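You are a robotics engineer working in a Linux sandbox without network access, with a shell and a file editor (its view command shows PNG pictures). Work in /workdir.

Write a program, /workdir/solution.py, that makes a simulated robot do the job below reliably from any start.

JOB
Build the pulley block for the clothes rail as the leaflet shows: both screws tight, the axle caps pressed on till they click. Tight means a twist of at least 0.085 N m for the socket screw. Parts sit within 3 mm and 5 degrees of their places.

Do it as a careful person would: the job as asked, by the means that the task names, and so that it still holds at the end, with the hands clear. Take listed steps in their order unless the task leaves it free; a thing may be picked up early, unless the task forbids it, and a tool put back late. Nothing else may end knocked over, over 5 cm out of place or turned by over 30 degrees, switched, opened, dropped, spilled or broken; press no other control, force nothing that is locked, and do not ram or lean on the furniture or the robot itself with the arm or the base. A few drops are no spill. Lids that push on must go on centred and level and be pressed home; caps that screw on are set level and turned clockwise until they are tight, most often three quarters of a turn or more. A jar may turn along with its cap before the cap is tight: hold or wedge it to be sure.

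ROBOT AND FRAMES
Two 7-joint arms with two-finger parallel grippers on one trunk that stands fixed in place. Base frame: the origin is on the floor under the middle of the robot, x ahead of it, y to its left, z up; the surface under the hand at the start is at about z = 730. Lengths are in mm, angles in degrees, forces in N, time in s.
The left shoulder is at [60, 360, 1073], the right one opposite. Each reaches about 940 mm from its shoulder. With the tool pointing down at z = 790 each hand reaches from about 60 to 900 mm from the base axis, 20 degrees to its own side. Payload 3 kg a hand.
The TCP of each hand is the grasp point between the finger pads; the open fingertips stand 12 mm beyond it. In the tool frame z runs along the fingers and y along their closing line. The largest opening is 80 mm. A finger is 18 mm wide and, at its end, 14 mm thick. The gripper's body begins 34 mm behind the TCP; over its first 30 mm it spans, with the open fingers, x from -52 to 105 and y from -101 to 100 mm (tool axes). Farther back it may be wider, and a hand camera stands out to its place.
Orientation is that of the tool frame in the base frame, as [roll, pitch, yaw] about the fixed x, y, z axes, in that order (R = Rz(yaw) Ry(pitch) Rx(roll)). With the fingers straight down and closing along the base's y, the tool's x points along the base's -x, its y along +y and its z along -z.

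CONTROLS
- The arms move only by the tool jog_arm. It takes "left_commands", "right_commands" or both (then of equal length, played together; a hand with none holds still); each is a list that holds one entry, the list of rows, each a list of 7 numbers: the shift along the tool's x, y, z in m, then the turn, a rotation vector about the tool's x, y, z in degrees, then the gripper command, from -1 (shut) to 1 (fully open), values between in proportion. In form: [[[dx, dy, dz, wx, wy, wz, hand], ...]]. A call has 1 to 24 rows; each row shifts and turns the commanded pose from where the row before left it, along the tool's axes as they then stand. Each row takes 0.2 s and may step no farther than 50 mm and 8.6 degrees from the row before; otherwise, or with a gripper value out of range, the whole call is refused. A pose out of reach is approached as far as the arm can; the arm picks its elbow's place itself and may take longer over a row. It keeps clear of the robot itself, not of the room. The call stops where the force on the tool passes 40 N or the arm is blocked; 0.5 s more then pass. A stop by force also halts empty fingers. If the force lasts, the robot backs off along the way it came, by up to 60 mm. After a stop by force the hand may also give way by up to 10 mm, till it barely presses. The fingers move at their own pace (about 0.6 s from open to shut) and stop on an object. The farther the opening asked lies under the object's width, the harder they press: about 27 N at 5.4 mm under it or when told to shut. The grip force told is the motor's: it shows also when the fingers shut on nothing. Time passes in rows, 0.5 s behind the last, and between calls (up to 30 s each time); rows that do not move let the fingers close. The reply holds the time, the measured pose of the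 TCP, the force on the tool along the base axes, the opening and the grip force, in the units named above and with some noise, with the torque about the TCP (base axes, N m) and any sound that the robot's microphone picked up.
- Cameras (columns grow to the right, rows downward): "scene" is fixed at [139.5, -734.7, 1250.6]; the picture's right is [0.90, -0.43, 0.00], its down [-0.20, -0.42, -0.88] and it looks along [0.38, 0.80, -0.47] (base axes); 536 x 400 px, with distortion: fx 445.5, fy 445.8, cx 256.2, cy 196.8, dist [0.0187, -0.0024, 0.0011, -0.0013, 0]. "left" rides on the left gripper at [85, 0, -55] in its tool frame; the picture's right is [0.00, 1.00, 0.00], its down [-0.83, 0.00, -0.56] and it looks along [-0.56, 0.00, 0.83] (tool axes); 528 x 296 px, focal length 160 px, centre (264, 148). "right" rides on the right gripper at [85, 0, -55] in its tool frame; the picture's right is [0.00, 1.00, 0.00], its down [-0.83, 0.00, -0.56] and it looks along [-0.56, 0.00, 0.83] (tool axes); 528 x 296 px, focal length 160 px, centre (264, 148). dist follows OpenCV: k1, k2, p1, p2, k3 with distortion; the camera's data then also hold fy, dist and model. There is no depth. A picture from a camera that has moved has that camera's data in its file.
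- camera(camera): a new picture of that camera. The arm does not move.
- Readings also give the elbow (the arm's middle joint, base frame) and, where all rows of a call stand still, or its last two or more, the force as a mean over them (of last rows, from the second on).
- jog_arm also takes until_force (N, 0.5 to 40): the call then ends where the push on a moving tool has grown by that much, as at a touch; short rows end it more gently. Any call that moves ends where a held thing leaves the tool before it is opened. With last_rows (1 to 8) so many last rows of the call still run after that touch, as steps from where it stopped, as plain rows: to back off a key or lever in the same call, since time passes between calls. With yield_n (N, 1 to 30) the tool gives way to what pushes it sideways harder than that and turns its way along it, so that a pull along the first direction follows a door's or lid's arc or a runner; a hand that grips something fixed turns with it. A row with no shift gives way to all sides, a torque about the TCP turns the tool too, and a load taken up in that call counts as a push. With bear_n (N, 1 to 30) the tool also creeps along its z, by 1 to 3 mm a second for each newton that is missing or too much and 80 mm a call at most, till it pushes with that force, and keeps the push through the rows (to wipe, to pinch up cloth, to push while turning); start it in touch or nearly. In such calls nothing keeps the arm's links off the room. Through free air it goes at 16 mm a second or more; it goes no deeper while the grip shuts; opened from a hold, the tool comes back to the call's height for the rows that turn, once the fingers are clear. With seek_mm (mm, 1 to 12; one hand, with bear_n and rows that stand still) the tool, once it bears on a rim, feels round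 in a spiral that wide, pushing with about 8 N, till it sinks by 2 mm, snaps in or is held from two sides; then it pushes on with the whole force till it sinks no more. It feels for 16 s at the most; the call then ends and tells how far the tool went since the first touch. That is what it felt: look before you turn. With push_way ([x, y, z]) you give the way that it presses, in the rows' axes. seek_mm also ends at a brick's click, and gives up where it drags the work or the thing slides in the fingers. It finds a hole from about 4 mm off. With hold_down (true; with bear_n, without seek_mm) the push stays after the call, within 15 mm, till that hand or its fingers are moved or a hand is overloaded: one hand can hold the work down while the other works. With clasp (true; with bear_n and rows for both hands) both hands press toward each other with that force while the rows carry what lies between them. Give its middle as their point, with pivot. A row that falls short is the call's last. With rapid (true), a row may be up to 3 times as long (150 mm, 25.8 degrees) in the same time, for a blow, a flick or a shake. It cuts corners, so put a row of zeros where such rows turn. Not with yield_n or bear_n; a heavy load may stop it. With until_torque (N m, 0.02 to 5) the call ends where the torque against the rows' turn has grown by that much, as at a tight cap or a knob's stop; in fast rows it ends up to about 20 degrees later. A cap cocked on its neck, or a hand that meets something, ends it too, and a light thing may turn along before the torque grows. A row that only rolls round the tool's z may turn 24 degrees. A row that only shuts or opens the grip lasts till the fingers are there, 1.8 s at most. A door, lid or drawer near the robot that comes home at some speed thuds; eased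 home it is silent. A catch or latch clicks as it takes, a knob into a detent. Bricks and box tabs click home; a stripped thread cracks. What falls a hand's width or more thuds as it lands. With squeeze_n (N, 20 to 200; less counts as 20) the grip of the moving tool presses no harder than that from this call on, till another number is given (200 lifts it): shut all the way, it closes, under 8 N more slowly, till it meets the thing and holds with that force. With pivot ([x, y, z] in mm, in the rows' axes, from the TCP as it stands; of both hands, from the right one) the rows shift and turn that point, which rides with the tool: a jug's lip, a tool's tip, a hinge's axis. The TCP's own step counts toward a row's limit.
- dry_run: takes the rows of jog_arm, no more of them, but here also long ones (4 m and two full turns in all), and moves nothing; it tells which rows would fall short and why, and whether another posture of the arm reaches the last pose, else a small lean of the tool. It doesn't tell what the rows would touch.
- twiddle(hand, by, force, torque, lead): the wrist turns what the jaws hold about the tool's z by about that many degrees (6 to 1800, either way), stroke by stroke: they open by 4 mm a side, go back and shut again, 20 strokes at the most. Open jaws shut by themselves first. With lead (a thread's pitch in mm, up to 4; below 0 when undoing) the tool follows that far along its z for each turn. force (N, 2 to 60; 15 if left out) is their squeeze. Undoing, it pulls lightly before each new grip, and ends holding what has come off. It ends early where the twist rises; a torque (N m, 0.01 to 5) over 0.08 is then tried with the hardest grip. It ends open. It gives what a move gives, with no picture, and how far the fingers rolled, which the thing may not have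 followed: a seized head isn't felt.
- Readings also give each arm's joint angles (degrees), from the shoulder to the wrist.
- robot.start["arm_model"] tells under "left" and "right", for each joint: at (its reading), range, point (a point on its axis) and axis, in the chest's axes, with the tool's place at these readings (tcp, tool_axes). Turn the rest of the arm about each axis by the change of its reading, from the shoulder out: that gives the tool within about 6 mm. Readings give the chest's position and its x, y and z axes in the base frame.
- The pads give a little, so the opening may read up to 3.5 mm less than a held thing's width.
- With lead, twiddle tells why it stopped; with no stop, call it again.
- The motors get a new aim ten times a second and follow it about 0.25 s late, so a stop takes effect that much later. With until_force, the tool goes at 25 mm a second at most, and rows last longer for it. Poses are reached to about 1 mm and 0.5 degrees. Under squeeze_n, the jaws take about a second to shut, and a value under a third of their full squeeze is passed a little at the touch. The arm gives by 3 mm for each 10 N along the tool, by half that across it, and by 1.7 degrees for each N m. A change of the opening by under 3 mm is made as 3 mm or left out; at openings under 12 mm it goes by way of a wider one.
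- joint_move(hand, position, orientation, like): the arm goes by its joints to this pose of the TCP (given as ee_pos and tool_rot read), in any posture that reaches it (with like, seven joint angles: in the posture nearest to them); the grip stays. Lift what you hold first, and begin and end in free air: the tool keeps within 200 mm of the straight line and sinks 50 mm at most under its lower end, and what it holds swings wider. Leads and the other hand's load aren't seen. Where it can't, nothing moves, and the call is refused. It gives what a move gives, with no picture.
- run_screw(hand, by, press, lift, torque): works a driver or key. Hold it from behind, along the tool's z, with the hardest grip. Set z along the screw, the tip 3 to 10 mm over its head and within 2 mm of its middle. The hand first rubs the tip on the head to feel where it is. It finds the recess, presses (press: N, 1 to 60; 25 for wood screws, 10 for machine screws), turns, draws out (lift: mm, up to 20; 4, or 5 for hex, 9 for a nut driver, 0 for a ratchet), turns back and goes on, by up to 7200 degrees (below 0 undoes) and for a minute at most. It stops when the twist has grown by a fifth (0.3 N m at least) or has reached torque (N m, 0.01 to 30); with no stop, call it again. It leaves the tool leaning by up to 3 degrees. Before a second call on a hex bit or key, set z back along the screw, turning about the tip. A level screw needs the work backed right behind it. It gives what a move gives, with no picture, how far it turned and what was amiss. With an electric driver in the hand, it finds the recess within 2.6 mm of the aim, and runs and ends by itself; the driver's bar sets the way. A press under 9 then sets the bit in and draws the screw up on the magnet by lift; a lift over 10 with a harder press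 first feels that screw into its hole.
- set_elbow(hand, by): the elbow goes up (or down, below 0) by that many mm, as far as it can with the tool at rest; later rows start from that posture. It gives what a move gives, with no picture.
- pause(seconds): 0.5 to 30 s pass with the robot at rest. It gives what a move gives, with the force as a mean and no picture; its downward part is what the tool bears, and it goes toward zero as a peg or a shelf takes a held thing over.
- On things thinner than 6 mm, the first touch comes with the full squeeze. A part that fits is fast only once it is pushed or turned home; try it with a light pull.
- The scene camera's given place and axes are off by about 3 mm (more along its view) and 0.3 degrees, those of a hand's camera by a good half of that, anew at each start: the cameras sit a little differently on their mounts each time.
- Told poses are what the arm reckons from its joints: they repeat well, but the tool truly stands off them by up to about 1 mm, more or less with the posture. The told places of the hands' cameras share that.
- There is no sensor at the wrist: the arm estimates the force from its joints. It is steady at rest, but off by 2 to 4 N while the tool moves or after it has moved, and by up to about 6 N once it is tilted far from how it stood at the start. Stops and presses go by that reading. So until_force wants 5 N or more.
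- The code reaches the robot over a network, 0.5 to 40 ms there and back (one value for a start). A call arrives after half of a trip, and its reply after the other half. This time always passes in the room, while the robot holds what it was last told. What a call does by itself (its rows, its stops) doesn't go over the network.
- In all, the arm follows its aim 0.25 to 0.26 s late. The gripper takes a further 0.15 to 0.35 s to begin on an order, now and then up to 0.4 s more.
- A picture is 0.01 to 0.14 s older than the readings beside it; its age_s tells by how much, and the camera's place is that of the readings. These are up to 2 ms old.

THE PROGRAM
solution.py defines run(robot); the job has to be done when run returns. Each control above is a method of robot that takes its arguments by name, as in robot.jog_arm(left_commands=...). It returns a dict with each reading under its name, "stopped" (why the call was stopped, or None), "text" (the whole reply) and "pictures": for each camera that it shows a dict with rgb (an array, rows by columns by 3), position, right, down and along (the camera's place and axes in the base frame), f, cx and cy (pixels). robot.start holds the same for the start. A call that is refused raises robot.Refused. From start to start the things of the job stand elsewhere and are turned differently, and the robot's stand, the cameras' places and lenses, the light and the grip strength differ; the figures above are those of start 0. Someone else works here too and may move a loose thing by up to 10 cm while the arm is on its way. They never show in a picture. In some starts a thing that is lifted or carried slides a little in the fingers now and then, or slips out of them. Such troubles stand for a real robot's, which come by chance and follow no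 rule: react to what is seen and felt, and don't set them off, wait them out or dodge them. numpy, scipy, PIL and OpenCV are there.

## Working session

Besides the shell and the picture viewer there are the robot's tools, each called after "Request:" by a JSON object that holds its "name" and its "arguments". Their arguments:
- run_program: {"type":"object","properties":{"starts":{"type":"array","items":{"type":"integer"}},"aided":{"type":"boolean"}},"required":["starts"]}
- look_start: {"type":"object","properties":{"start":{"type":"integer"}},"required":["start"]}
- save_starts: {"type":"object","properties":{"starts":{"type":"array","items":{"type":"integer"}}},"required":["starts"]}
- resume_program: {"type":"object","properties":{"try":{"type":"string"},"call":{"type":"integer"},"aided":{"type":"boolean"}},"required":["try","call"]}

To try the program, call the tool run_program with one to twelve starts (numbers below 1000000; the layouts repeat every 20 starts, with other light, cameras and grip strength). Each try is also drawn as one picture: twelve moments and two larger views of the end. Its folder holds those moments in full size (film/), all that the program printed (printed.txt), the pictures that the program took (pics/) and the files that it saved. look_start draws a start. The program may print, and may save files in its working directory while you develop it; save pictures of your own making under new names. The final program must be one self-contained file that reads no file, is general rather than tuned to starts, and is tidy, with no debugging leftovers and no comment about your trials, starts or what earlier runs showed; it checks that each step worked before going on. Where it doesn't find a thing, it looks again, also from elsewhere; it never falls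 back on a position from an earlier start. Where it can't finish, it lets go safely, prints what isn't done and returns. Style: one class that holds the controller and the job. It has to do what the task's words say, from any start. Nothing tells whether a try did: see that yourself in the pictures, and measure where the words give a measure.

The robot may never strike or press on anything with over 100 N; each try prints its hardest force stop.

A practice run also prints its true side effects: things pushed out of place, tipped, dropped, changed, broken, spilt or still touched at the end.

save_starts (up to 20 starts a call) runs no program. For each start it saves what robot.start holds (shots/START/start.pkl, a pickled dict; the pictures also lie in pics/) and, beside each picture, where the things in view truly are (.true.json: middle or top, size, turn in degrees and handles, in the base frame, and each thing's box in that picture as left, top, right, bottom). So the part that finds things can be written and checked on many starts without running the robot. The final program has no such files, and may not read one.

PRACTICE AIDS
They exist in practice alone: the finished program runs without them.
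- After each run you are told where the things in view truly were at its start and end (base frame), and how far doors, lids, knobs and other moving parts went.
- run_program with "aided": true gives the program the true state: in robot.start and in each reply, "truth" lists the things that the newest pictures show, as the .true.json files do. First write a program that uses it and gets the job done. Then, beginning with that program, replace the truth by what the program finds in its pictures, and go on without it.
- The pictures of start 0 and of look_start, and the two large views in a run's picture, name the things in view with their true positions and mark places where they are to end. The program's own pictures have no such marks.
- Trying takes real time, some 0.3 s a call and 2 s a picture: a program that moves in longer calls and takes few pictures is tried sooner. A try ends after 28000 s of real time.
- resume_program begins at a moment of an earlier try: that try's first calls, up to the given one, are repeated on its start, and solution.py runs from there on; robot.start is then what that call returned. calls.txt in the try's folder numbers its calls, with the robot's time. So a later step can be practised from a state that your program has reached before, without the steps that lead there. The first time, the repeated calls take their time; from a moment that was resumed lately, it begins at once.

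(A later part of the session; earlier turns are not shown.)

View /tmp/a.png

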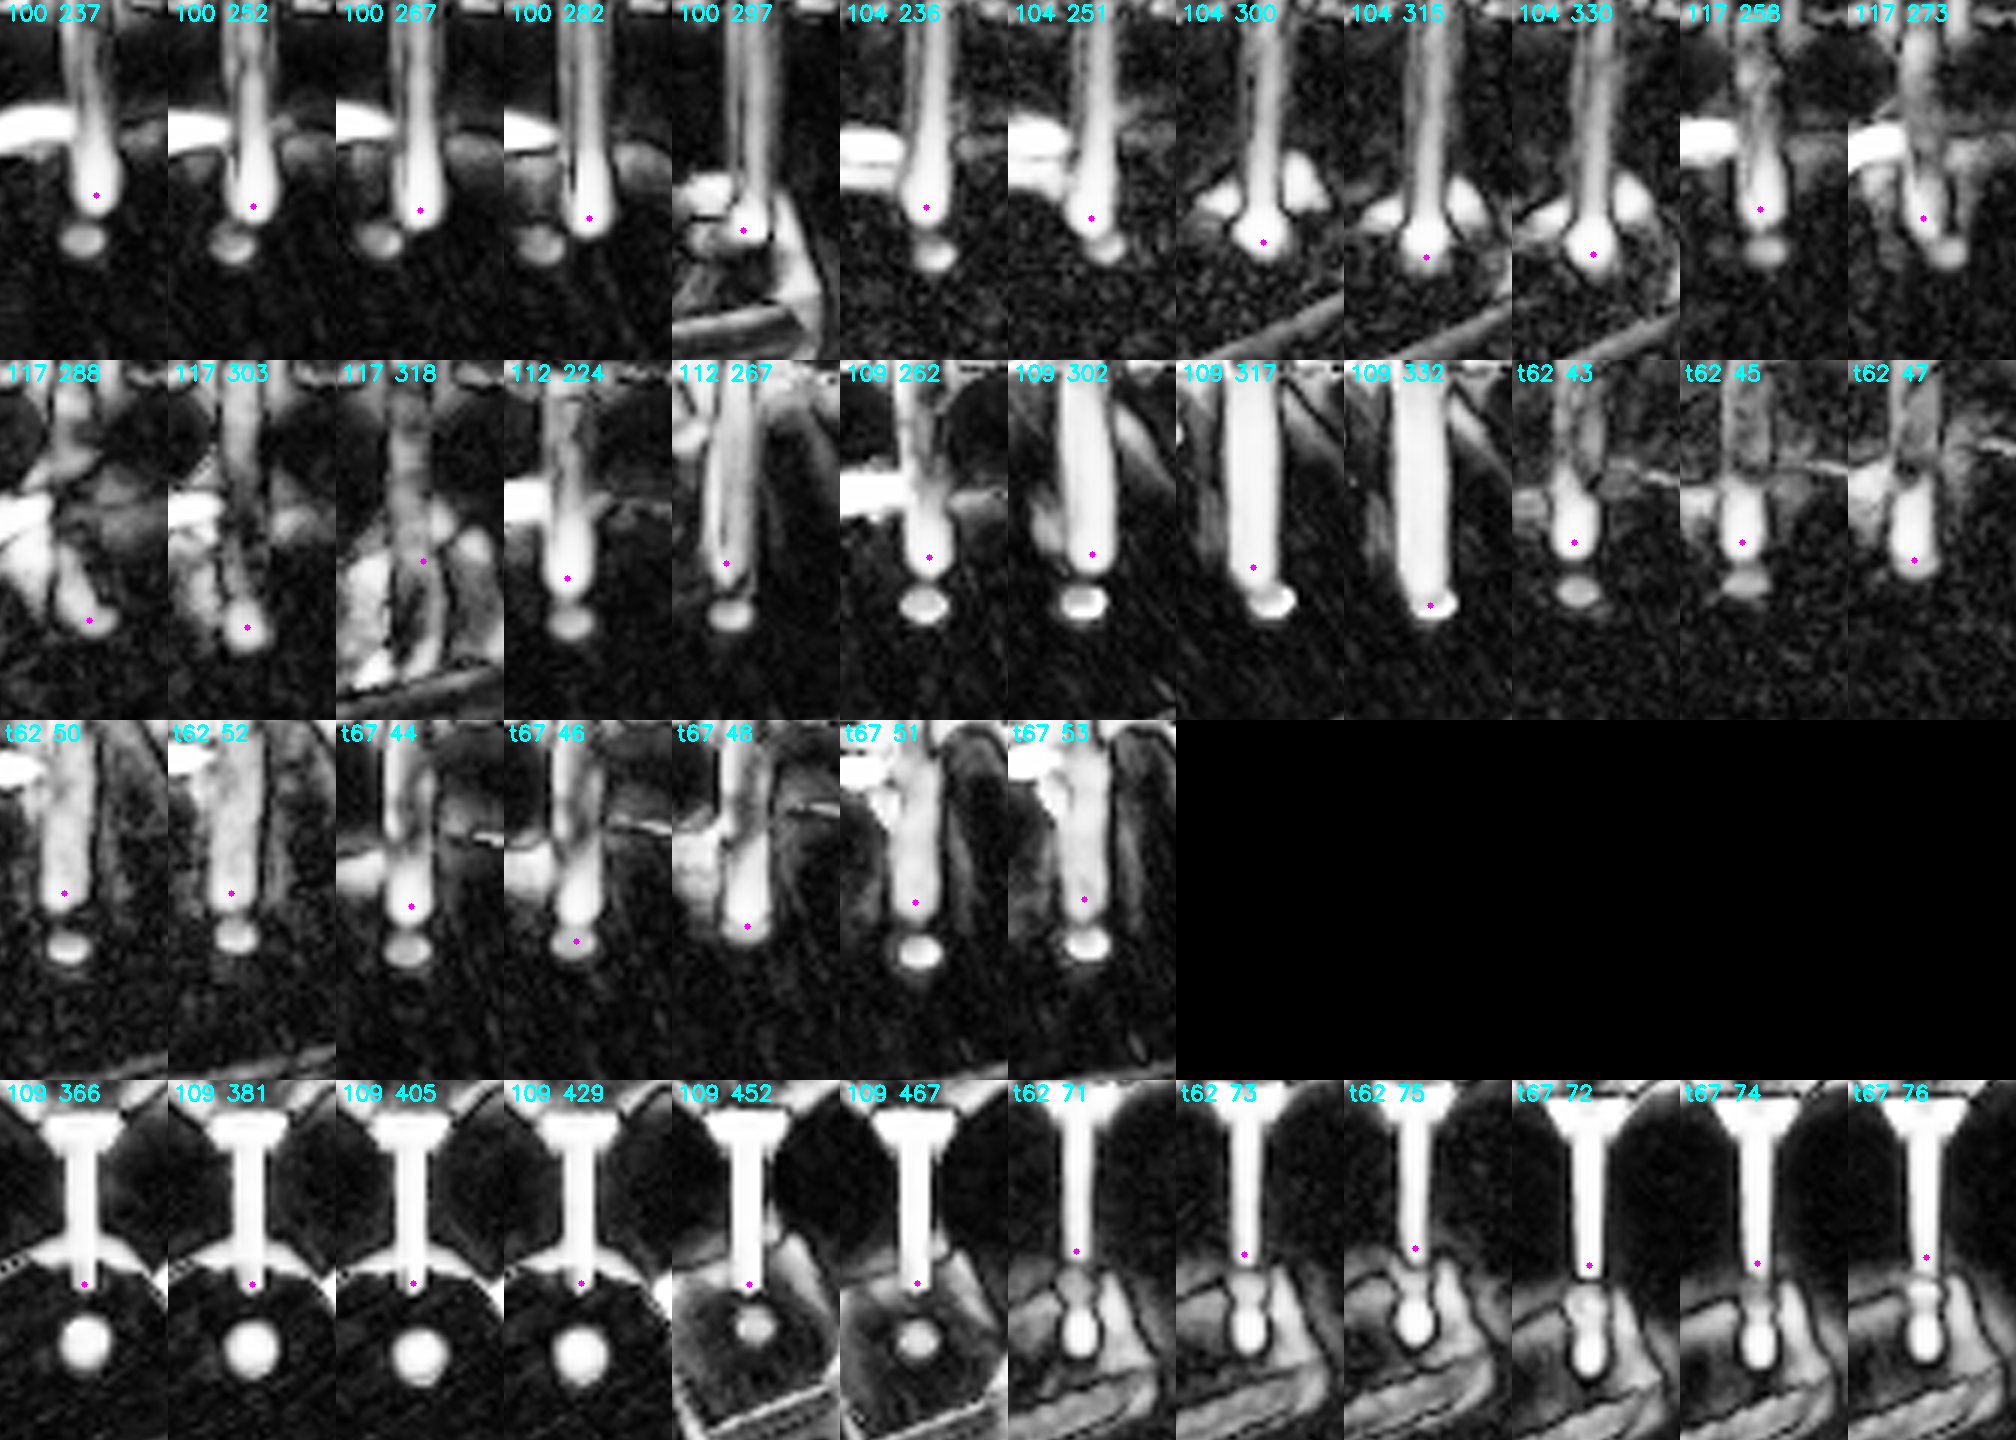

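```bash
cd /workdir; ls dev; cat dev/p2.py
```

```text
base0.py
base1.py
build.py
cal.pkl
collect.py
core.py
devlog.py
hand_ov.py
held.py
ins.py
ld.py
lg.sh
mock.py
mont.py
p1.py
p1_old.py
p1_v1.py
p2.py
p2_v1.py
p_bench.py
p_hand.py
p_shapes.py
rp.py
shapes.py
shapes_old.py
t1.py
t_bench.py
t_bench2.py
t_cal.py
t_cal2.py
t_col.py
t_col2.py
t_det.py
t_drv.py
t_drv2.py
t_drv3.py
t_held.py
t_held2.py
t_held3.py
t_held4.py
t_parts.py
t_plan.py
t_sight.py
t_sup.py
t_tip.py
tv.py
vt.py
x_inhand.py
class PulleyBuilder:
    """Finds the parts with the hand cameras and puts the pulley block together, one hand at a time.

    A thing is a record of its body, its place (None while it is held or missing), the point where it was last
    known to be, its home in a rack and its goal in the block. A RuntimeError is a snag: the step is tried again.
    """

    ATTEMPTS = 10
    REACH = 780
    SURVEY = [(-130, 170, 950), (70, 200, 950), (-40, 340, 960)]
    WIDER_SURVEY = [(-130, 40, 900), (-130, 400, 920), (40, 60, 920), (130, 420, 940)]

    def __init__(self, robot):
        self.robot = robot
        self.reading = robot.start
        self.hand = 'left'
        self.aim = {hand: self.tool(hand) for hand in SIDES}
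        self.opening = {hand: 80 for hand in SIDES}
        self.mount = {hand: np.eye(4) for hand in SIDES}
        self.board_colour = {}
        self.frames = {}
        self.first_views = {}
        self.ground = np.full((1100, 1400), TABLE, np.float32)
        self.things = []
        self.guesses = []
        self.held = None
        self.snapped = False
        self.chance = np.random.default_rng(0)

    # The job

    def build(self):
        steps = [('find the bench and the parts', self.prepare)]
        steps += [(f'fit the {body.name}', self.fit, body, seat) for body, seat in STACK]
        steps += [('fit the upper cheek', self.cover)]
        for seat in SCREW_SEATS:
            steps += [('insert a screw', self.fit, SCREW, seat), ('run a screw in', self.run_in, seat)]
        steps += [('tighten a screw', self.tighten, seat) for seat in SCREW_SEATS]
        steps += [('put the screwdriver back', self.return_driver)]
        for seat in CAP_SEATS:
            steps += [('set an axle cap on', self.fit, CAP, seat), ('press an axle cap home', self.press, seat)]
        while steps and self.persist(*steps[0]):
            steps.pop(0)
        self.persist('put down what the hand holds', self.let_go)
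        self.persist('take the hands away', self.park)
        print('Not done: ' + '; '.join(step[0] for step in steps) if steps else 'The pulley block is built.')

    def persist(self, title, step, *arguments):
        """Try a step until it works; tells whether it did."""
        for self.attempt in range(self.ATTEMPTS):
            try:
                step(*arguments)
                return True
            except (RuntimeError, self.robot.Refused) as snag:
                print(f'Trying to {title}: {snag}')
        return False

    def prepare(self):
        self.use('right')
        self.find_bench()
        self.calibrate()
        self.use('left')
        self.calibrate()
        self.ground[:] = TABLE
        self.furnish(self.frames['left'])
        self.spot_loose_parts(self.first_views['right'] + self.first_views['left'])

    def fit(self, body, seat):
        """Bring a part of this kind to its seat in the block."""
        self.let_go()
        spare = [thing for thing in self.things if thing.body is body and thing.goal in (None, seat)]
        thing = min(spare, key=lambda thing: (thing.goal is None, np.linalg.norm(thing.near - self.tool()[:3, 3])))
        thing.goal = seat
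        if self.fetch(thing, seat):
            self.insert(self.held.target)
            self.check_seated(thing, seat)

    def cover(self):
        """Put the upper cheek on; after a snag, first make sure of the two parts that it rests on."""
        self.let_go()
        cheek = self.thing(UPPER_CHEEK)
        if self.attempt and cheek.place is not None and np.linalg.norm((cheek.near - self.frame()[:3, 3])[:2]) > 80:
            for body, seat in STACK[-2:]:
                self.fit(body, seat)
        self.fit(UPPER_CHEEK, COVER_SEAT)

    def fetch(self, thing, seat):
        """Take a thing so that it can go into a seat, first righting it where needed. False if it sits there already."""
        for _ in range(5):
            views = self.find(thing)
            if thing.seat == seat == thing.goal:
                return False
            if lean_of(thing.place) < 5 and self.take(thing, self.ways_into(thing, seat, 0), views):
                return True
            if thing.level and not thing.body.stands and self.take(thing, self.ways_into(thing, thing.home, 8), views):
                self.insert(self.held.target)
            elif self.take(thing, self.ways_aside(thing), views):
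                self.set_down(self.held.target)
            else:
                raise RuntimeError(f'the hand finds no room at the {thing.body.name}')
        raise RuntimeError(f'the {thing.body.name} does not come to stand upright')

    def check_seated(self, thing, seat):
        place = self.frame() @ pose(seat)
        self.travel(raised(self.tool(), 25))
        fit = confirm([self.picture()], thing.body, place, self.terrain(thing))
        if fit.share < 0.45 or np.linalg.norm(fit.place[:3, 3] - place[:3, 3]) > 1.5:
            self.find(thing)
            if thing.seat != seat:
                raise RuntimeError(f'the {thing.body.name} is not in its seat')
        thing.place, thing.seat = place, seat

    def run_in(self, seat):
        """Turn a screw in with the fingertips, in strokes of two thirds of a turn, and feel that its head is down."""
        head = carry(self.frame(), [*seat[:2], TIGHT_HEAD])
        start = tool_pose(head + [0, 0, 8], easy_yaw(self.hand, head) + 120)
        self.travel(start, 20)
        self.descend(start)
        turn = np.array([0, 0, 24 / 360, 0, 0, 24])
        stroke = [[0] * 7] + [[*turn, 0]] * 10 + [[0] * 6 + [20]] + [[*-turn, 20]] * 10
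        for _ in range(10):
            if self.jog(stroke):
                raise RuntimeError('the hand was stopped in a stroke')
        self.move(raised(start, 11))
        self.set_fingers(0)
        self.move(start, stride=2, until_force=6)
        if self.tool()[2, 3] > head[2] + FINGERTIP + 1.5:
            raise RuntimeError('the head is not down yet')

    def tighten(self, seat):
        """Set the driver into a screw and turn till the twist is well over what is asked."""
        driver = self.thing(DRIVER)
        if not self.held:
            self.fetch(driver, driver.home)
        head = carry(self.frame(), [*seat[:2], TIGHT_HEAD])
        heading = (tool_pose(head, easy_yaw(self.hand, head) + 70) @ self.held.hold)[:2, 0]
        target = self.sight(pose(head - DRIVER_TIP, np.degrees(np.arctan2(*heading[::-1]))), 20)
        hold = self.held.hold
        start, stroke = nudged(target, hop(self.attempt)) @ np.linalg.inv(hold), hold @ pose(yaw=-12) @ np.linalg.inv(hold)
        self.move(raised(start, 8))
        self.move(raised(start @ stroke, 8), rest=3)
        idle, width, twists = self.read('moment')[2], self.read('width'), [0]
        self.settle(start @ stroke)
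        self.move(raised(start @ stroke, -5), stride=2, until_force=6)
        for count in range(16):
            self.move(self.tool() @ stroke, rest=3, bear_n=8)
            twists.append(self.read('moment')[2] - idle)
            depth = head[2] - carry(self.tool() @ hold, DRIVER_TIP)[2]
            if depth > 1.5 and (np.mean(twists[-2:]) > 0.28 or self.read('width') > width + 0.7):
                self.move(self.tool() @ hold @ pose(yaw=6) @ np.linalg.inv(hold), rest=1)
                return
            if depth > 5.5 or (count > 6 and depth < 1.5):
                raise RuntimeError('the driver missed the socket')
        raise RuntimeError('the screw is not tight yet')

    def return_driver(self):
        driver = self.thing(DRIVER)
        driver.goal = driver.home
        if self.held or self.fetch(driver, driver.home):
            self.insert(self.held.origin)
            self.check_seated(driver, driver.home)

    def press(self, seat):
        """Press a cap home with the shut fingers, slowly, till it clicks."""
        top = carry(self.frame(), seat) + [0, 0, 6.5]
        touch = tool_pose(top + [0, 0, FINGERTIP], tool_angles(self.hand, self.tool())[0])
        self.travel(touch, 0)
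        self.settle(touch)
        self.move(raised(touch, 2), stride=3, until_force=6)
        self.move(raised(touch, -12), stride=0.7, until_force=32 if self.attempt else 26)
        if not self.snapped and (self.attempt == 0 or self.tool()[2, 3] > touch[2, 3] - 0.5):
            raise RuntimeError('the cap did not click')
        self.snapped = False

    def let_go(self):
        """Put what the hand holds on a free spot, or back where it stood."""
        if self.held:
            if self.held.thing.home is not None and lean_of(self.held.origin) < 5 and self.attempt < 3:
                self.insert(self.held.origin)
            else:
                self.set_down(self.ways_down(self.held)[0].target)

    # Handling

    def take(self, thing, ways, views):
        """Grip a thing in the first of some ways that the arm can go; tells whether there was one."""
        way = next((way for way in ways[:12] if self.can_go([way.tool, way.target @ np.linalg.inv(way.hold)])), None)
        if way is None:
            return False
        body, terrain = thing.body, self.terrain(thing)
        self.travel(way.tool, way.opening)
        view = self.picture()
        last = confirm([view], body, thing.place, terrain)
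        if last.share < min(0.3, 0.6 * thing.share) or np.linalg.norm(last.place[:3, 3] - thing.place[:3, 3]) > 3:
            raise RuntimeError(f'the {body.name} is no longer where it was')
        shift = confirm(views + [view], body, thing.place, terrain, span=1).place[:3, 3] - thing.place[:3, 3]
        tool = nudged(way.tool, [*shift[:2], 0, 0, 0, 0])
        self.descend(tool)
        self.set_fingers(0)
        width = self.read('width')
        if width < 3 or (lean_of(thing.place) < 5 and way.width == body.width and not -4 < width - body.width < 1.5):
            self.set_fingers(way.opening)
            raise RuntimeError(f'the fingers closed to {width:.0f} mm on the {body.name}')
        miss = np.linalg.inv(self.tool()) @ tool
        hold = pose(miss[:3, 3] * [1, 0, 1], pitch=np.degrees(miss[0, 2])) @ way.hold
        self.held = Record(thing=thing, hold=hold, width=width, opening=way.opening, target=way.target, origin=tool @ way.hold)
        thing.place = thing.seat = None
        return True

    def sight(self, target, height=0):
        """Look at the held thing above a target: corrects its hold, and gives the target as the cheek under it lies."""
        held, host = self.held, self.thing(UPPER_CHEEK if self.thing(UPPER_CHEEK).seat == COVER_SEAT else LOWER_CHEEK)
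        self.travel(raised(target, height) @ np.linalg.inv(held.hold))
        view, place = self.picture(), self.frame() @ pose(host.seat)
        held.hold = fit_held(view, held.thing.body, self.tool(), held.hold)
        if held.thing.body is UPPER_CHEEK or np.linalg.norm((target - place)[:2, 3]) > 80:
            return target
        hide_body(view.clear, view, held.thing.body, self.tool() @ held.hold, 1)
        fit = settle_on_edges([view], host.body, place, [1, 1, 0, 0, 0, 1.5], self.terrain(host))
        return fit.place @ np.linalg.inv(place) @ target if fit.share > 0.3 else target

    def insert(self, target):
        """Put the held thing into a seat and let go of it."""
        body = self.held.thing.body
        if not (self.push_in(self.sight(target)) if body.stands else self.feed(target)):
            raise RuntimeError(f'the {body.name} does not go into its seat')
        self.release()

    def push_in(self, target):
        """Push the held thing down, feeling for the way in where it lands on a rim; tells whether it went in."""
< truncated lines 299-425 >
...tance_transform_edt(terrain[::4, ::4] == BOARD).repeat(4, 0).repeat(4, 1) * 4
        spots = carry(self.frame(), grid(280, 20))
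        spots = spots[[max(reach_to(hand, spot) for hand in SIDES) < self.REACH and spot[0] > 330 for spot in spots]]
        costs = np.linalg.norm(spots - grip.thing.near, axis=1) - 20 * np.minimum(heights_at(room, spots), body.radius + 45)
        spot, near = spots[np.argmin(costs)], widened(terrain, 6)
        points = hand_points(grip.width, grip.width + 10)
        for turn, pitch in itertools.product(range(-135, 136, 15), range(-35, 56, 5)):
            tool = tool_pose(spot, easy_yaw(self.hand, spot) + turn, pitch)
            tool[:2, 3] += spot[:2] - carry(tool @ grip.hold, body.middle)[:2]
            tool = raised(tool, -clearance(terrain, body.rims, tool @ grip.hold))
            drop = max(0, 0.5 - clearance(near, points, tool))
            target = raised(tool, drop) @ grip.hold
            cost = abs(lean_of(target) - (0 if body.stands else 88)) + 1.5 * drop + 0.05 * abs(abs(turn) - 90) + 0.1 * self.strain(tool)
            ways.append(Record(**{**vars(grip), 'cost': cost + 0.2 * getattr(grip, 'cost', 0), 'target': target}))
        return sorted(ways, key=lambda way: way.cost)

    # Seeing

    def frame(self):
        return self.frames[self.hand]

    def thing(self, body):
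        return next(thing for thing in self.things if thing.body is body)

    def terrain(self, without=None):
        terrain = self.ground.copy()
        for thing in self.things:
            if thing is not without and thing.place is not None:
                stamp(terrain, thing.body, thing.place)
        return terrain

    def picture(self):
        shot = self.robot.camera(camera=self.hand)['pictures'][self.hand]
        return hand_view(shot, self.tool(), self.read('width'), self.mount[self.hand], self.board_colour.get(self.hand))

    def find_bench(self):
        for point in (500, -40, 1030), (600, -200, 1060), (600, 60, 1060), (380, -100, 1000):
            self.travel(tool_pose(point))
            frame = match_bench(self.picture())
            if frame is not None:
                self.frames = {hand: frame for hand in SIDES}
                self.furnish(frame)
                return
        raise RuntimeError('the two cheeks are not to be seen')

    def furnish(self, frame):
        """Enter the fixtures and all the things that the job begins with."""
        stamp(self.ground, FIXTURES, frame)
        self.things = [Record(body=body, home=home, goal=None, seat=home, place=frame @ pose(home), near=carry(frame, home))
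                       for body, home in CHEEKS + RACKED]
        self.things += [Record(body=body, home=None, goal=None, seat=None, place=None, near=carry(frame, (-100, 0, BOARD)))
                        for body in LOOSE]

    def survey(self, stations):
        views = []
        for x, y, z in stations:
            self.travel(tool_pose(carry(self.frame(), (x, y * SIDES[self.hand], z))))
            views.append(self.picture())
        return views

    def search(self, wider):
        """Pictures of the table by both hands: the first ones anew, with stress on what has changed, or from wider round."""
        views = []
        for hand in sorted(SIDES, key=lambda hand: hand != self.hand):
            self.use(hand)
            if wider:
                views += self.survey(self.WIDER_SURVEY)
                continue
            for earlier in self.first_views[hand]:
                self.travel(earlier.tool)
                views.append(self.picture())
                favour_news(views[-1], earlier)
        return views

    def calibrate(self):
        """Learn how the camera sits on the hand and where this arm finds the bench; keeps the pictures of the table."""
        side, frame = SIDES[self.hand], self.frame()
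        views = self.survey(self.SURVEY[::-1])
        for yaw, x in (70 * side, 49), (0, 85), (-90 * side, 49):
            self.travel(tool_pose(carry(frame, (x, 0, 830)), yaw))
            views.append(self.picture())
        self.mount[self.hand], frame = fit_mount(views, frame)
        board = carry(frame, grid(280, 10) * [0.5, 1, 1] + [0, 0, BOARD])
        self.board_colour[self.hand] = colour_of(views[:3], board)
        for view in views:
            view.camera = view.told @ self.mount[self.hand]
            view.colours = colour_maps(view, self.board_colour[self.hand])
        if edge_support(views[3:], UPPER_CHEEK, frame @ pose(CHEEKS[1][1]))[0] < 0.2:
            raise RuntimeError('the pictures of the cheeks do not agree')
        self.frames[self.hand], self.first_views[self.hand] = frame, views[:3]

    def candidates(self, views, thing, count, least):
        """Fits of a thing to what the pictures show on the table beside the other things, the best first."""
        body, terrain, fits = thing.body, self.terrain(thing), []
        known = [other for other in self.things if other is not thing and other.place is not None]
        xs, ys = np.meshgrid(np.arange(-228, 260, 3.0), np.arange(-540, 541, 3.0), indexing='ij')
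        area = carry(self.frame(), np.stack([xs, ys, 0 * xs], -1))
        area[..., 2] = cv2.erode(heights_at(terrain, area), np.ones((13, 13))) + 8
        for peak in colour_peaks(views, body, area, known, count):
            fit = recognise(best_views(views, peak)[:2], body, peak, terrain, 8)
            if fit.share > least and all(np.linalg.norm(fit.middle - other.near) > 12 for other in known):
                fits.append(fit)
        fits.sort(key=lambda fit: -fit.merit)
        return [fit for index, fit in enumerate(fits) if all(np.linalg.norm(fit.middle - other.middle) > 12 for other in fits[:index])]

    def spot_loose_parts(self, views):
        for body in {body.name: body for body in LOOSE}.values():
            alike = [thing for thing in self.things if thing.body is body]
            for thing, fit in zip(alike, self.candidates(views, alike[0], len(alike) + 3, 0.35)):
                thing.place, thing.near = fit.place, fit.middle

    def find(self, thing):
        """Look closely at a thing where it was last; failing that, search the table for it. Gives the close pictures."""
        thing.seat = None
        fits = [self.inspect(thing, thing.near)]
        for scope, tries, least in ('near', 1, 0.3), ('table', 4, 0.15), ('wider', 4, 0.15):
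            if not fits[-1].certain:
                views = fits[0].views if scope == 'near' else self.search(scope == 'wider')
                for lead in self.candidates(views, thing, 6, least)[:tries]:
                    if not fits[-1].certain:
                        fits.append(self.inspect(thing, lead.middle))
        fit = fits[-1]
        if not fit.certain:
            fit = max(fits, key=lambda fit: fit.share - 0.1 * sum(np.linalg.norm(fit.middle - guess) < 15 for guess in self.guesses))
            fit = self.inspect(thing, fit.middle)
            self.guesses.append(fit.middle)
        if fit.share < 0.25:
            raise RuntimeError(f'the {thing.body.name} is not to be found')
        thing.place, thing.near, thing.seat, thing.level, thing.share = fit.place, fit.middle, fit.seat, fit.level, fit.share
        return fit.views

    def inspect(self, thing, point):
        """Look at a point from two sides; gives the best fit of a thing there, with the pictures."""
        body, goal = thing.body, carry(self.frame(), thing.goal or thing.home)
        self.use(min(SIDES, key=lambda hand: reach_to(hand, point) - 40 * (hand == self.hand)
                     + 1000 * (reach_to(hand, goal) > self.REACH - 10) + 2000 * (reach_to(hand, point) > self.REACH - 10)))
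        views, terrain, fits = self.look_round(thing, point), self.terrain(thing), []
        for seat, play in (thing.goal, 2), (thing.home, 3.5):
            if seat and np.linalg.norm((carry(self.frame(), seat) - point)[:2]) < 30:
                fits.append(confirm(views, body, self.frame() @ pose(seat), terrain))
                if np.linalg.norm(fits[-1].place[:3, 3] - carry(self.frame(), seat)) < play:
                    fits[-1].seat = seat
                    fits[-1].merit += 1
        if not any(fit.seat and fit.share > 0.5 for fit in fits):
            fits.append(recognise(views, body, point, terrain, 10))
        fit = max(fits, key=lambda fit: fit.merit)
        fit.views, fit.certain = views, fit.share > 0.42 and fit.merit > 1.5
        return fit

    def look_round(self, thing, point):
        terrain, stations, views = self.terrain(thing), [], []
        roomy, points = self.airway(), hand_points(0, self.opening[self.hand])
        for yaw in easy_yaw(self.hand, point) + np.arange(-135, 136, 15):
            tool = tool_pose(point + [0, 0, 30 + min(thing.body.radius, 60)], yaw) @ pose((-35, 0, 0))
            tool = raised(tool, max(0, -clearance(roomy, points, tool)))
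            ray = np.linspace(point, carry(tool, CAMERA_IN_HAND), 60)[8:]
            hidden = (heights_at(terrain, ray) > ray[:, 2] + 5).any()
            stations.append((yaw, tool, tool[2, 3] + 200 * hidden + self.strain(tool)))
        now = tool_angles(self.hand, self.tool())[0]
        pairs = [pair for pair in itertools.permutations(stations, 2) if 70 < abs(pair[0][0] - pair[1][0]) < 95]
        for _, tool, _ in min(pairs, key=lambda pair: pair[0][2] + pair[1][2] + 0.05 * abs(pair[0][0] - now)):
            self.travel(tool)
            views.append(self.picture())
        return views

    # Moving

    def read(self, name, hand=None):
        return self.reading[f'{hand or self.hand}_{name}']

    def tool(self, hand=None):
        return pose(self.read('ee_pos', hand), *self.read('tool_rot', hand)[::-1])

    def use(self, hand):
        if hand != self.hand:
            self.park()
            self.hand = hand

    def park(self):
        self.travel(tool_pose((330, 450 * SIDES[self.hand], 1000)))

    def airway(self):
        """The heights over which the hand and its load travel."""
        return np.maximum(widened(self.terrain(), 12), BOARD + 22) + 10

    def course(self, start, end, spacing):
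        """Poses on the straight way between two poses, spacing mm or a quarter as many degrees apart."""
        ends = np.array([[*tool[:3, 3], *tool_angles(self.hand, tool)] for tool in (start, end)])
        change = ends[1] - ends[0]
        count = int(max(np.linalg.norm(change[:3]), 4.1 * np.linalg.norm(change[3:])) / spacing) + 1
        return [tool_pose(values[:3], *values[3:]) for values in np.linspace(*ends, count + 1)]

    def travel(self, target, opening=None):
        """Go to a pose, or to the lowest clear point above it, passing just over what stands in the way."""
        opening = self.opening[self.hand] if opening is None else opening
        airway, points = self.airway(), hand_points(0, max(opening, self.read('width')))
        if self.held:
            points = np.vstack([points, carry(self.held.hold, self.held.thing.body.rims)])
        path = [raised(tool, max(0, -clearance(airway, points, tool))) for tool in self.course(self.tool(), target, 12 if self.held else 16)]
        target = path[-1]
        heights = maximum_filter1d([tool[2, 3] for tool in path], 5)
        heights = np.minimum(np.maximum.accumulate(heights), np.maximum.accumulate(heights[::-1])[::-1])
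        path = [raised(tool, height - tool[2, 3]) for tool, height in zip(path, heights)]
        for _ in range(2):
            if self.tool()[2, 3] < heights[0] - 4:
                self.move(path[0])
        self.opening[self.hand] = opening
        stopped = self.jog(self.rows_through(path[2:-1:2] + [path[-1], target], 45) + [[0] * 6 + [opening]])
        if stopped or np.linalg.norm(self.tool()[:3, 3] - target[:3, 3]) > 15:
            raise RuntimeError(f'the {self.hand} hand did not get through')

    def settle(self, tool):
        """Bring the hand exactly above a pose."""
        for _ in range(2):
            above = raised(tool, self.aim[self.hand][2, 3] - tool[2, 3])
            if np.linalg.norm(offset(self.aim[self.hand], above)) > 0.5:
                self.move(above)

    def move(self, target, stride=30, rest=0, **options):
        return self.jog(self.rows_through([target], stride) + [[0] * 6 + [self.opening[self.hand]]] * rest, **options)

    def set_fingers(self, opening):
        self.opening[self.hand] = opening
        self.jog([[0] * 6 + [opening]] * 2)

    def rows_through(self, path, stride, swing=8):
        """Rows of a shift (mm), a turn (degrees) and an opening (mm) that lead from here through some poses."""
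        rows = []
        for start, end in zip([self.aim[self.hand]] + path, path):
            step = np.linalg.inv(start) @ end
            turn = Rotation.from_matrix(step[:3, :3]).as_rotvec(degrees=True)
            count = int(max(np.linalg.norm(step[:3, 3]) / stride, np.linalg.norm(turn) / swing)) + 1
            for index in range(count):
                shift = Rotation.from_rotvec(-turn * index / count, degrees=True).apply(step[:3, 3])
                rows.append([*shift / count, *turn / count, self.opening[self.hand]])
        return rows

    def commands(self, rows):
        scaled = np.array(rows) / [1000, 1000, 1000, 1, 1, 1, 40] - [0, 0, 0, 0, 0, 0, 1]
        return {f'{self.hand}_commands': [scaled.tolist()]}

    def can_go(self, poses):
        path = [tool for start, end in zip([self.tool()] + poses, poses) for tool in self.course(start, end, 300)[1:]]
        return 'every row is in reach' in self.robot.dry_run(**self.commands(self.rows_through(path, 1000, 180)))['text']

    def follow_aim(self, rows, exact):
        """Keep track of the commanded pose. The arm scatters about it, so a reading only draws it part of the way."""
        aim = self.aim[self.hand]
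        for row in rows:
            aim = aim @ nudged(np.eye(4), row[:6])
        miss = offset(aim, self.tool())
        self.aim[self.hand] = nudged(aim, miss * (0.3 if exact and np.linalg.norm(miss) < 1.8 else 1))

    def jog(self, rows, **options):
        """Play rows; tells whether something stopped them."""
        for first in range(0, len(rows), 24):
            self.reading = self.robot.jog_arm(**self.commands(rows[first:first + 24]), **options)
            self.follow_aim(rows[first:first + 24], exact=not self.reading['stopped'] and 'bear_n' not in options)
            self.snapped |= 'heard' in self.reading['text'] and 'snap' in self.reading['text']
            if self.held and self.read('width') < 3:
                held, self.held = self.held, None
                held.thing.near = carry(self.tool() @ held.hold, held.thing.body.middle)
                held.thing.near[2] = heights_at(self.terrain(), held.thing.near) + 8
                raise RuntimeError(f'the {held.thing.body.name} slipped from the fingers')
            if self.reading['stopped']:
                return True
        return False


def run(robot):
    PulleyBuilder(robot).build()
```

```bash
cd /workdir; cat dev/p_shapes.py dev/p_hand.py dev/p_bench.py
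```

```text
def attitudes(leans, step=20, turn=360):
    return [pose(yaw=yaw, pitch=lean) for lean in leans for yaw in (range(0, turn, step) if lean % 180 else [0])]


def part(name, colour, solids, holes, **facts):
    """A thing that the robot handles.

    rests and leans: how it may lie on level and on uneven ground; grip: the height on its axis at which
    it is held; width: what the fingers span there; spins: the yaws of the hand on it; turns: the yaws in
    which it fits; stands: whether it keeps upright by itself; two_ended: whether either end may be up.
    """
    usual = dict(middle=(0, 0, 0), round=True, spins=range(0, 360, 15), turns=range(0, 360, 15), stands=True, two_ended=False, shank=None)
    return shape(solids, holes, name=name, colour=colour, **{**usual, **facts})


def sheave(name, colour, radius):
    return part(name, colour, [disc(radius, (5.7, 7.5)), disc(radius, (-7.5, -5.7)), disc(radius - 6, (-5.7, 5.7))],
                [disc(8.2, (-7.5, 7.5))], rests=attitudes([0]) + attitudes([90], 15, 180), leans=attitudes([15, 30, 48], 30),
                grip=1.5, width=2 * radius, two_ended=True)


PLATE = slab((-26, 26), (-87, 91), (-6, 6), 14)
AXLE_HOLES = [disc(5.2, (-6, 6), y=25), disc(5.2, (-6, 6), y=-25)]
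LOWER_CHEEK = part('lower cheek', 'black', [PLATE],
                   AXLE_HOLES + [disc(3, (-6, 2), y=71), disc(3, (-6, 2), y=-65), disc(10.5, (2, 6), y=-65),
                                 slab((-15.3, 15.3), (55.3, 87.5), (2, 6))], spacing=2, round=False)
UPPER_CHEEK = part('upper cheek', 'wood', [PLATE], AXLE_HOLES + [disc(3.3, (-6, 6), y=71), disc(3.3, (-6, 6), y=-65)],
                   rests=[pose(yaw=yaw) for yaw in range(-88, 89, 4)],
                   leans=[pose((0, 0, 0), yaw, *tilt) for yaw in range(-48, 49, 6) for size in (-30, -12, 12, 30) for tilt in ((size, 0), (0, size))],
                   spacing=2, round=False, grip=-2, width=52, spins=(90, 270), turns=[0])
AXLE = part('axle', 'steel', [disc(5, (-22, 22)), disc(4, (-23, 23))], [], rests=attitudes([90], 10, 180), leans=attitudes([40, 55, 72], 15),
            grip=10, width=10, stands=False, two_ended=True)
SCREW = part('socket screw', 'steel', [disc(3, (-23, 17)), disc(5, (17, 23))], [disc(2.6, (19, 23))],
             rests=attitudes([87], 10), leans=attitudes([40, 55, 70, 105, 120, 135], 15), grip=22, width=10, stands=False, shank=shape([disc(2.9, (-22.2, 14))]))
BUSH = part('flanged bush', 'yellow', [disc(12, (-8.75, -6.75)), disc(8, (-6.75, 8.75))], [disc(5.2, (-8.75, 8.75))],
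            rests=attitudes([0, 104, 180]), leans=attitudes([20, 40, 75, 140], 30), grip=2.25, width=16)
LARGE_SHEAVE = sheave('large sheave', 'white', 25)
SMALL_SHEAVE = sheave('small sheave', 'red', 20)
SPACER = part('spacer', 'blue', [disc(9.8, (-11, 11))], [disc(3.3, (-11, 11))], rests=attitudes([0]) + attitudes([90], 15, 180),
              leans=attitudes([25, 60], 30), grip=5, width=19.6, two_ended=True)
CAP = part('axle cap', 'black', [disc(9.3, (-6.5, 4.5)), disc(8, (4.5, 6.5))], [disc(5, (-6.5, 3))],
           rests=attitudes([0, 90, 180]), leans=attitudes([30, 60, 120, 150], 30), grip=2, width=18.6)
EYE = part('hanging eye', 'blue', [slab((-15, 15), (-15, 15), (-11, 11)), disc(15, (-3.5, 3.5), y=32.5)],
           [disc(3.3, (-11, 11)), disc(8, (-3.5, 3.5), y=32.5)],
           rests=[pose(yaw=yaw, pitch=pitch) for yaw in range(0, 360, 15) for pitch in (0, 90)],
           leans=[pose(yaw=yaw, roll=roll) for yaw in range(0, 360, 15) for roll in (-17, 20)],
           middle=(0, 11, 0), round=False, grip=6, width=30, spins=range(0, 360, 90), turns=[0])
DRIVER = part('hex screwdriver', 'yellow', [disc(12.9, (-26.5, 37.5)), disc(2.2, (-98, -26.5))], [],
              rests=attitudes([86], 10), leans=attitudes([60, 72, 100, 112], 10), grip=10, width=27, spins=np.arange(22.5, 360, 45),
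              stands=False, shank=shape([disc(2.4, (-97.5, -55))]))
DRIVER_TIP = (0, 0, -98)

# The bench's frame has its origin on the floor under the middle between the lower cheek's axle holes.
FIXTURES = Record(solids=np.array(
    [slab((-215, 155), (-289, 291), (TABLE, BOARD)),
     slab((-39, 39), (-45, 46), (BOARD, 748)), slab((-9, 9), (-96, 100), (BOARD, 748)), slab((82, 114), (-72, 75), (BOARD, 752)),
     slab((-95, -10), (153, 179), (BOARD, 762)), slab((-45, 35), (-177, -151), (BOARD, 762)), slab((50, 80), (-269, -239), (BOARD, 790))]
    + [slab((178 + (z - TABLE) / 2, 330), (-340, 340), (z, z + 5)) for z in range(TABLE, 995, 5)]))
CHEEKS = [(LOWER_CHEEK, (0, 0, 748)), (UPPER_CHEEK, (98, 0, 758))]
RACKED = [(AXLE, (-25, 166, 769)), (AXLE, (-80, 166, 769)), (SCREW, (-30, -164, 769)), (SCREW, (20, -164, 769)), (DRIVER, (65, -254, 844))]
LOOSE = [EYE, LARGE_SHEAVE, SMALL_SHEAVE, SPACER, BUSH, BUSH, CAP, CAP]
STACK = [(AXLE, (0, 25, 769)), (AXLE, (0, -25, 769)), (BUSH, (0, 25, 762.75)), (BUSH, (0, -25, 762.75)),
         (LARGE_SHEAVE, (0, 25, 763.5)), (SMALL_SHEAVE, (0, -25, 763.5)), (EYE, (0, 71, 761)), (SPACER, (0, -65, 761))]
COVER_SEAT = (0, 0, 778)
SCREW_SEATS = [(0, 71, 772.5), (0, -65, 772.5)]
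CAP_SEATS = [(0, 25, 792), (0, -25, 792)]
TIGHT_HEAD = 790
SIDES = {'left': 1, 'right': -1}
DOWN = np.diag([-1.0, 1, -1, 1])
CAMERA_IN_HAND = (85, 0, -55)
FINGERTIP = 12


def tool_pose(position, yaw=0, pitch=0, roll=0):
    """The pose of a hand. Without turns it points down with its camera toward the robot; pitch raises the camera."""
    return pose(position, yaw, pitch, roll) @ DOWN


def raised(place, height):
    return nudged(place, [0, 0, height, 0, 0, 0])


def hop(count):
    """A small step aside for a repeated try; the steps fill a growing disc."""
    return 0.65 * count ** 0.5 * np.array([np.cos(2.4 * count), np.sin(2.4 * count), 0, 0, 0, 0])


def reach_to(hand, point):
    return np.hypot(point[0] - 60, point[1] - 360 * SIDES[hand])


def easy_yaw(hand, point):
    """The yaw at a point that leaves the wrist in the middle of its range."""
    return np.degrees(np.arctan2(point[1] - 360 * SIDES[hand], point[0] - 60)) - 45 * SIDES[hand]


def tool_angles(hand, tool):
    """Yaw, pitch and roll of a hand, the yaw counted on through the wrist's range."""
    axes = tool @ DOWN
    yaw, pitch, roll = np.degrees(np.arctan2([axes[1, 0], -axes[2, 0], axes[2, 1]], [axes[0, 0], np.hypot(*axes[:2, 0]), axes[2, 2]]))
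    easy = easy_yaw(hand, tool[:3, 3])
    return np.array([easy + (yaw - easy + 180) % 360 - 180, pitch, roll])


def box_points(x, y, z, spacing):
    axes = [np.linspace(low, high, int(np.ceil((high - low) / spacing)) + 1) for low, high in (x, y, z)]
    points = np.stack(np.meshgrid(*axes), -1).reshape(-1, 3)
    return points[((points == points.min(0)) | (points == points.max(0))).any(1)]


GRIPPER = np.vstack([box_points((-25, 25), (-104, 104), (-110, -32), 9), box_points((-54, -20), (-27, 27), (-82, -42), 8),
                     box_points((20, 108), (-20, 20), (-102, -46), 8), box_points((-36, 36), (-94, 94), (-152, -106), 12),
                     *(outline(disc(radius, (z, z)), 12)[0] for radius, z in
                       [(48, -98), (48, -125), (48, -150), (48, -175), (110, -190), (110, -230), (110, -270)])])


def hand_points(shut, opened):
    """Points all over a hand whose fingers travel between two openings."""
    finger = np.vstack([box_points((-9, 9), (shut / 2, opened / 2 + 14), (-10, 12), 4),
                        box_points((-11, 11), (shut / 2, opened / 2 + 26), (-34, -10), 6)])
    return np.vstack([GRIPPER, finger, finger * [1, -1, 1]])


def clearance(terrain, points, place):
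    """How far the points of something at a pose are above the terrain."""
    points = carry(place, points)
    return (points[:, 2] - heights_at(terrain, points)).min()


def widened(terrain, margin):
    return cv2.dilate(terrain, np.ones((2 * margin + 1, 2 * margin + 1)))
def match_bench(view):
    """The bench's frame, from the dark and the light cheek side by side in a picture; None if they are not in it."""
    xs, ys = np.meshgrid(np.arange(250, 900, 2.0), np.arange(-450, 450, 2.0), indexing='ij')
    area = np.stack([xs, ys, 0 * xs + 759], -1)
    spots = pixels(view, carry(np.linalg.inv(view.camera), area))
    plan, clear = np.log(sample(view.image.mean(2), spots) + 6), sample(view.clear, spots) > 0.99
    plan[~clear] = np.median(plan[clear])
    plan -= cv2.blur(plan, (41, 41))
    window, matches = grid(110, 2).reshape(111, 111, 3), []
    for yaw in range(-45, 46, 3):
        local = carry(pose(yaw=-yaw), window) + [49, 0, 0]
        masks = [np.float32(distance(body, local - [*home[:2], 0]) < 0) for body, home in CHEEKS]
        dark, light = (cv2.filter2D(np.clip(plan, -0.3, 0.3), -1, mask / mask.sum()) for mask in masks)
        _, score, _, (column, row) = cv2.minMaxLoc(np.minimum(-dark, light))
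        matches.append((score, pose([*area[row, column, :2], 0], yaw) @ pose((-49, 0, 0))))
    frame = max(matches, key=lambda match: match[0])[1]
    frame = nudged(frame, fit_edges([(view, body) for body, _ in CHEEKS],
                                    lambda change: [np.linalg.inv(view.camera) @ nudged(frame, change) @ pose(home) for _, home in CHEEKS],
                                    [5, 5, 0, 0, 0, 3], (3, 2, 1)))
    share = min(edge_support([view], body, frame @ pose(home))[0][0] for body, home in CHEEKS)
    match_bench.score = share  # DEV
    return frame if share > 0.48 else None


def fit_mount(views, frame):
    """How a camera is off its told pose, and the bench's frame, from pictures of the cheeks."""
    def poses(values):
        return [nudged(frame, [*values[6:8], 0, 0, 0, values[8]]) @ pose(CHEEKS[0][1]),
                nudged(frame, [*values[9:12], 0, 0, values[12]]) @ pose(CHEEKS[1][1])]

    def relative(values):
        return [np.linalg.inv(view.told @ nudged(np.eye(4), values[:6])) @ place for view in views for place in poses(values)]

    values = fit_edges([(view, body) for view in views for body, _ in CHEEKS], relative,
                       [2, 2, 2, 0.2, 0.2, 0.2, 3, 3, 1, 3, 3, 0.1, 1], (3, 2, 1, 0.7, 0.7))
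    return nudged(np.eye(4), values[:6]), raised(poses(values)[0], -CHEEKS[0][1][2])
```

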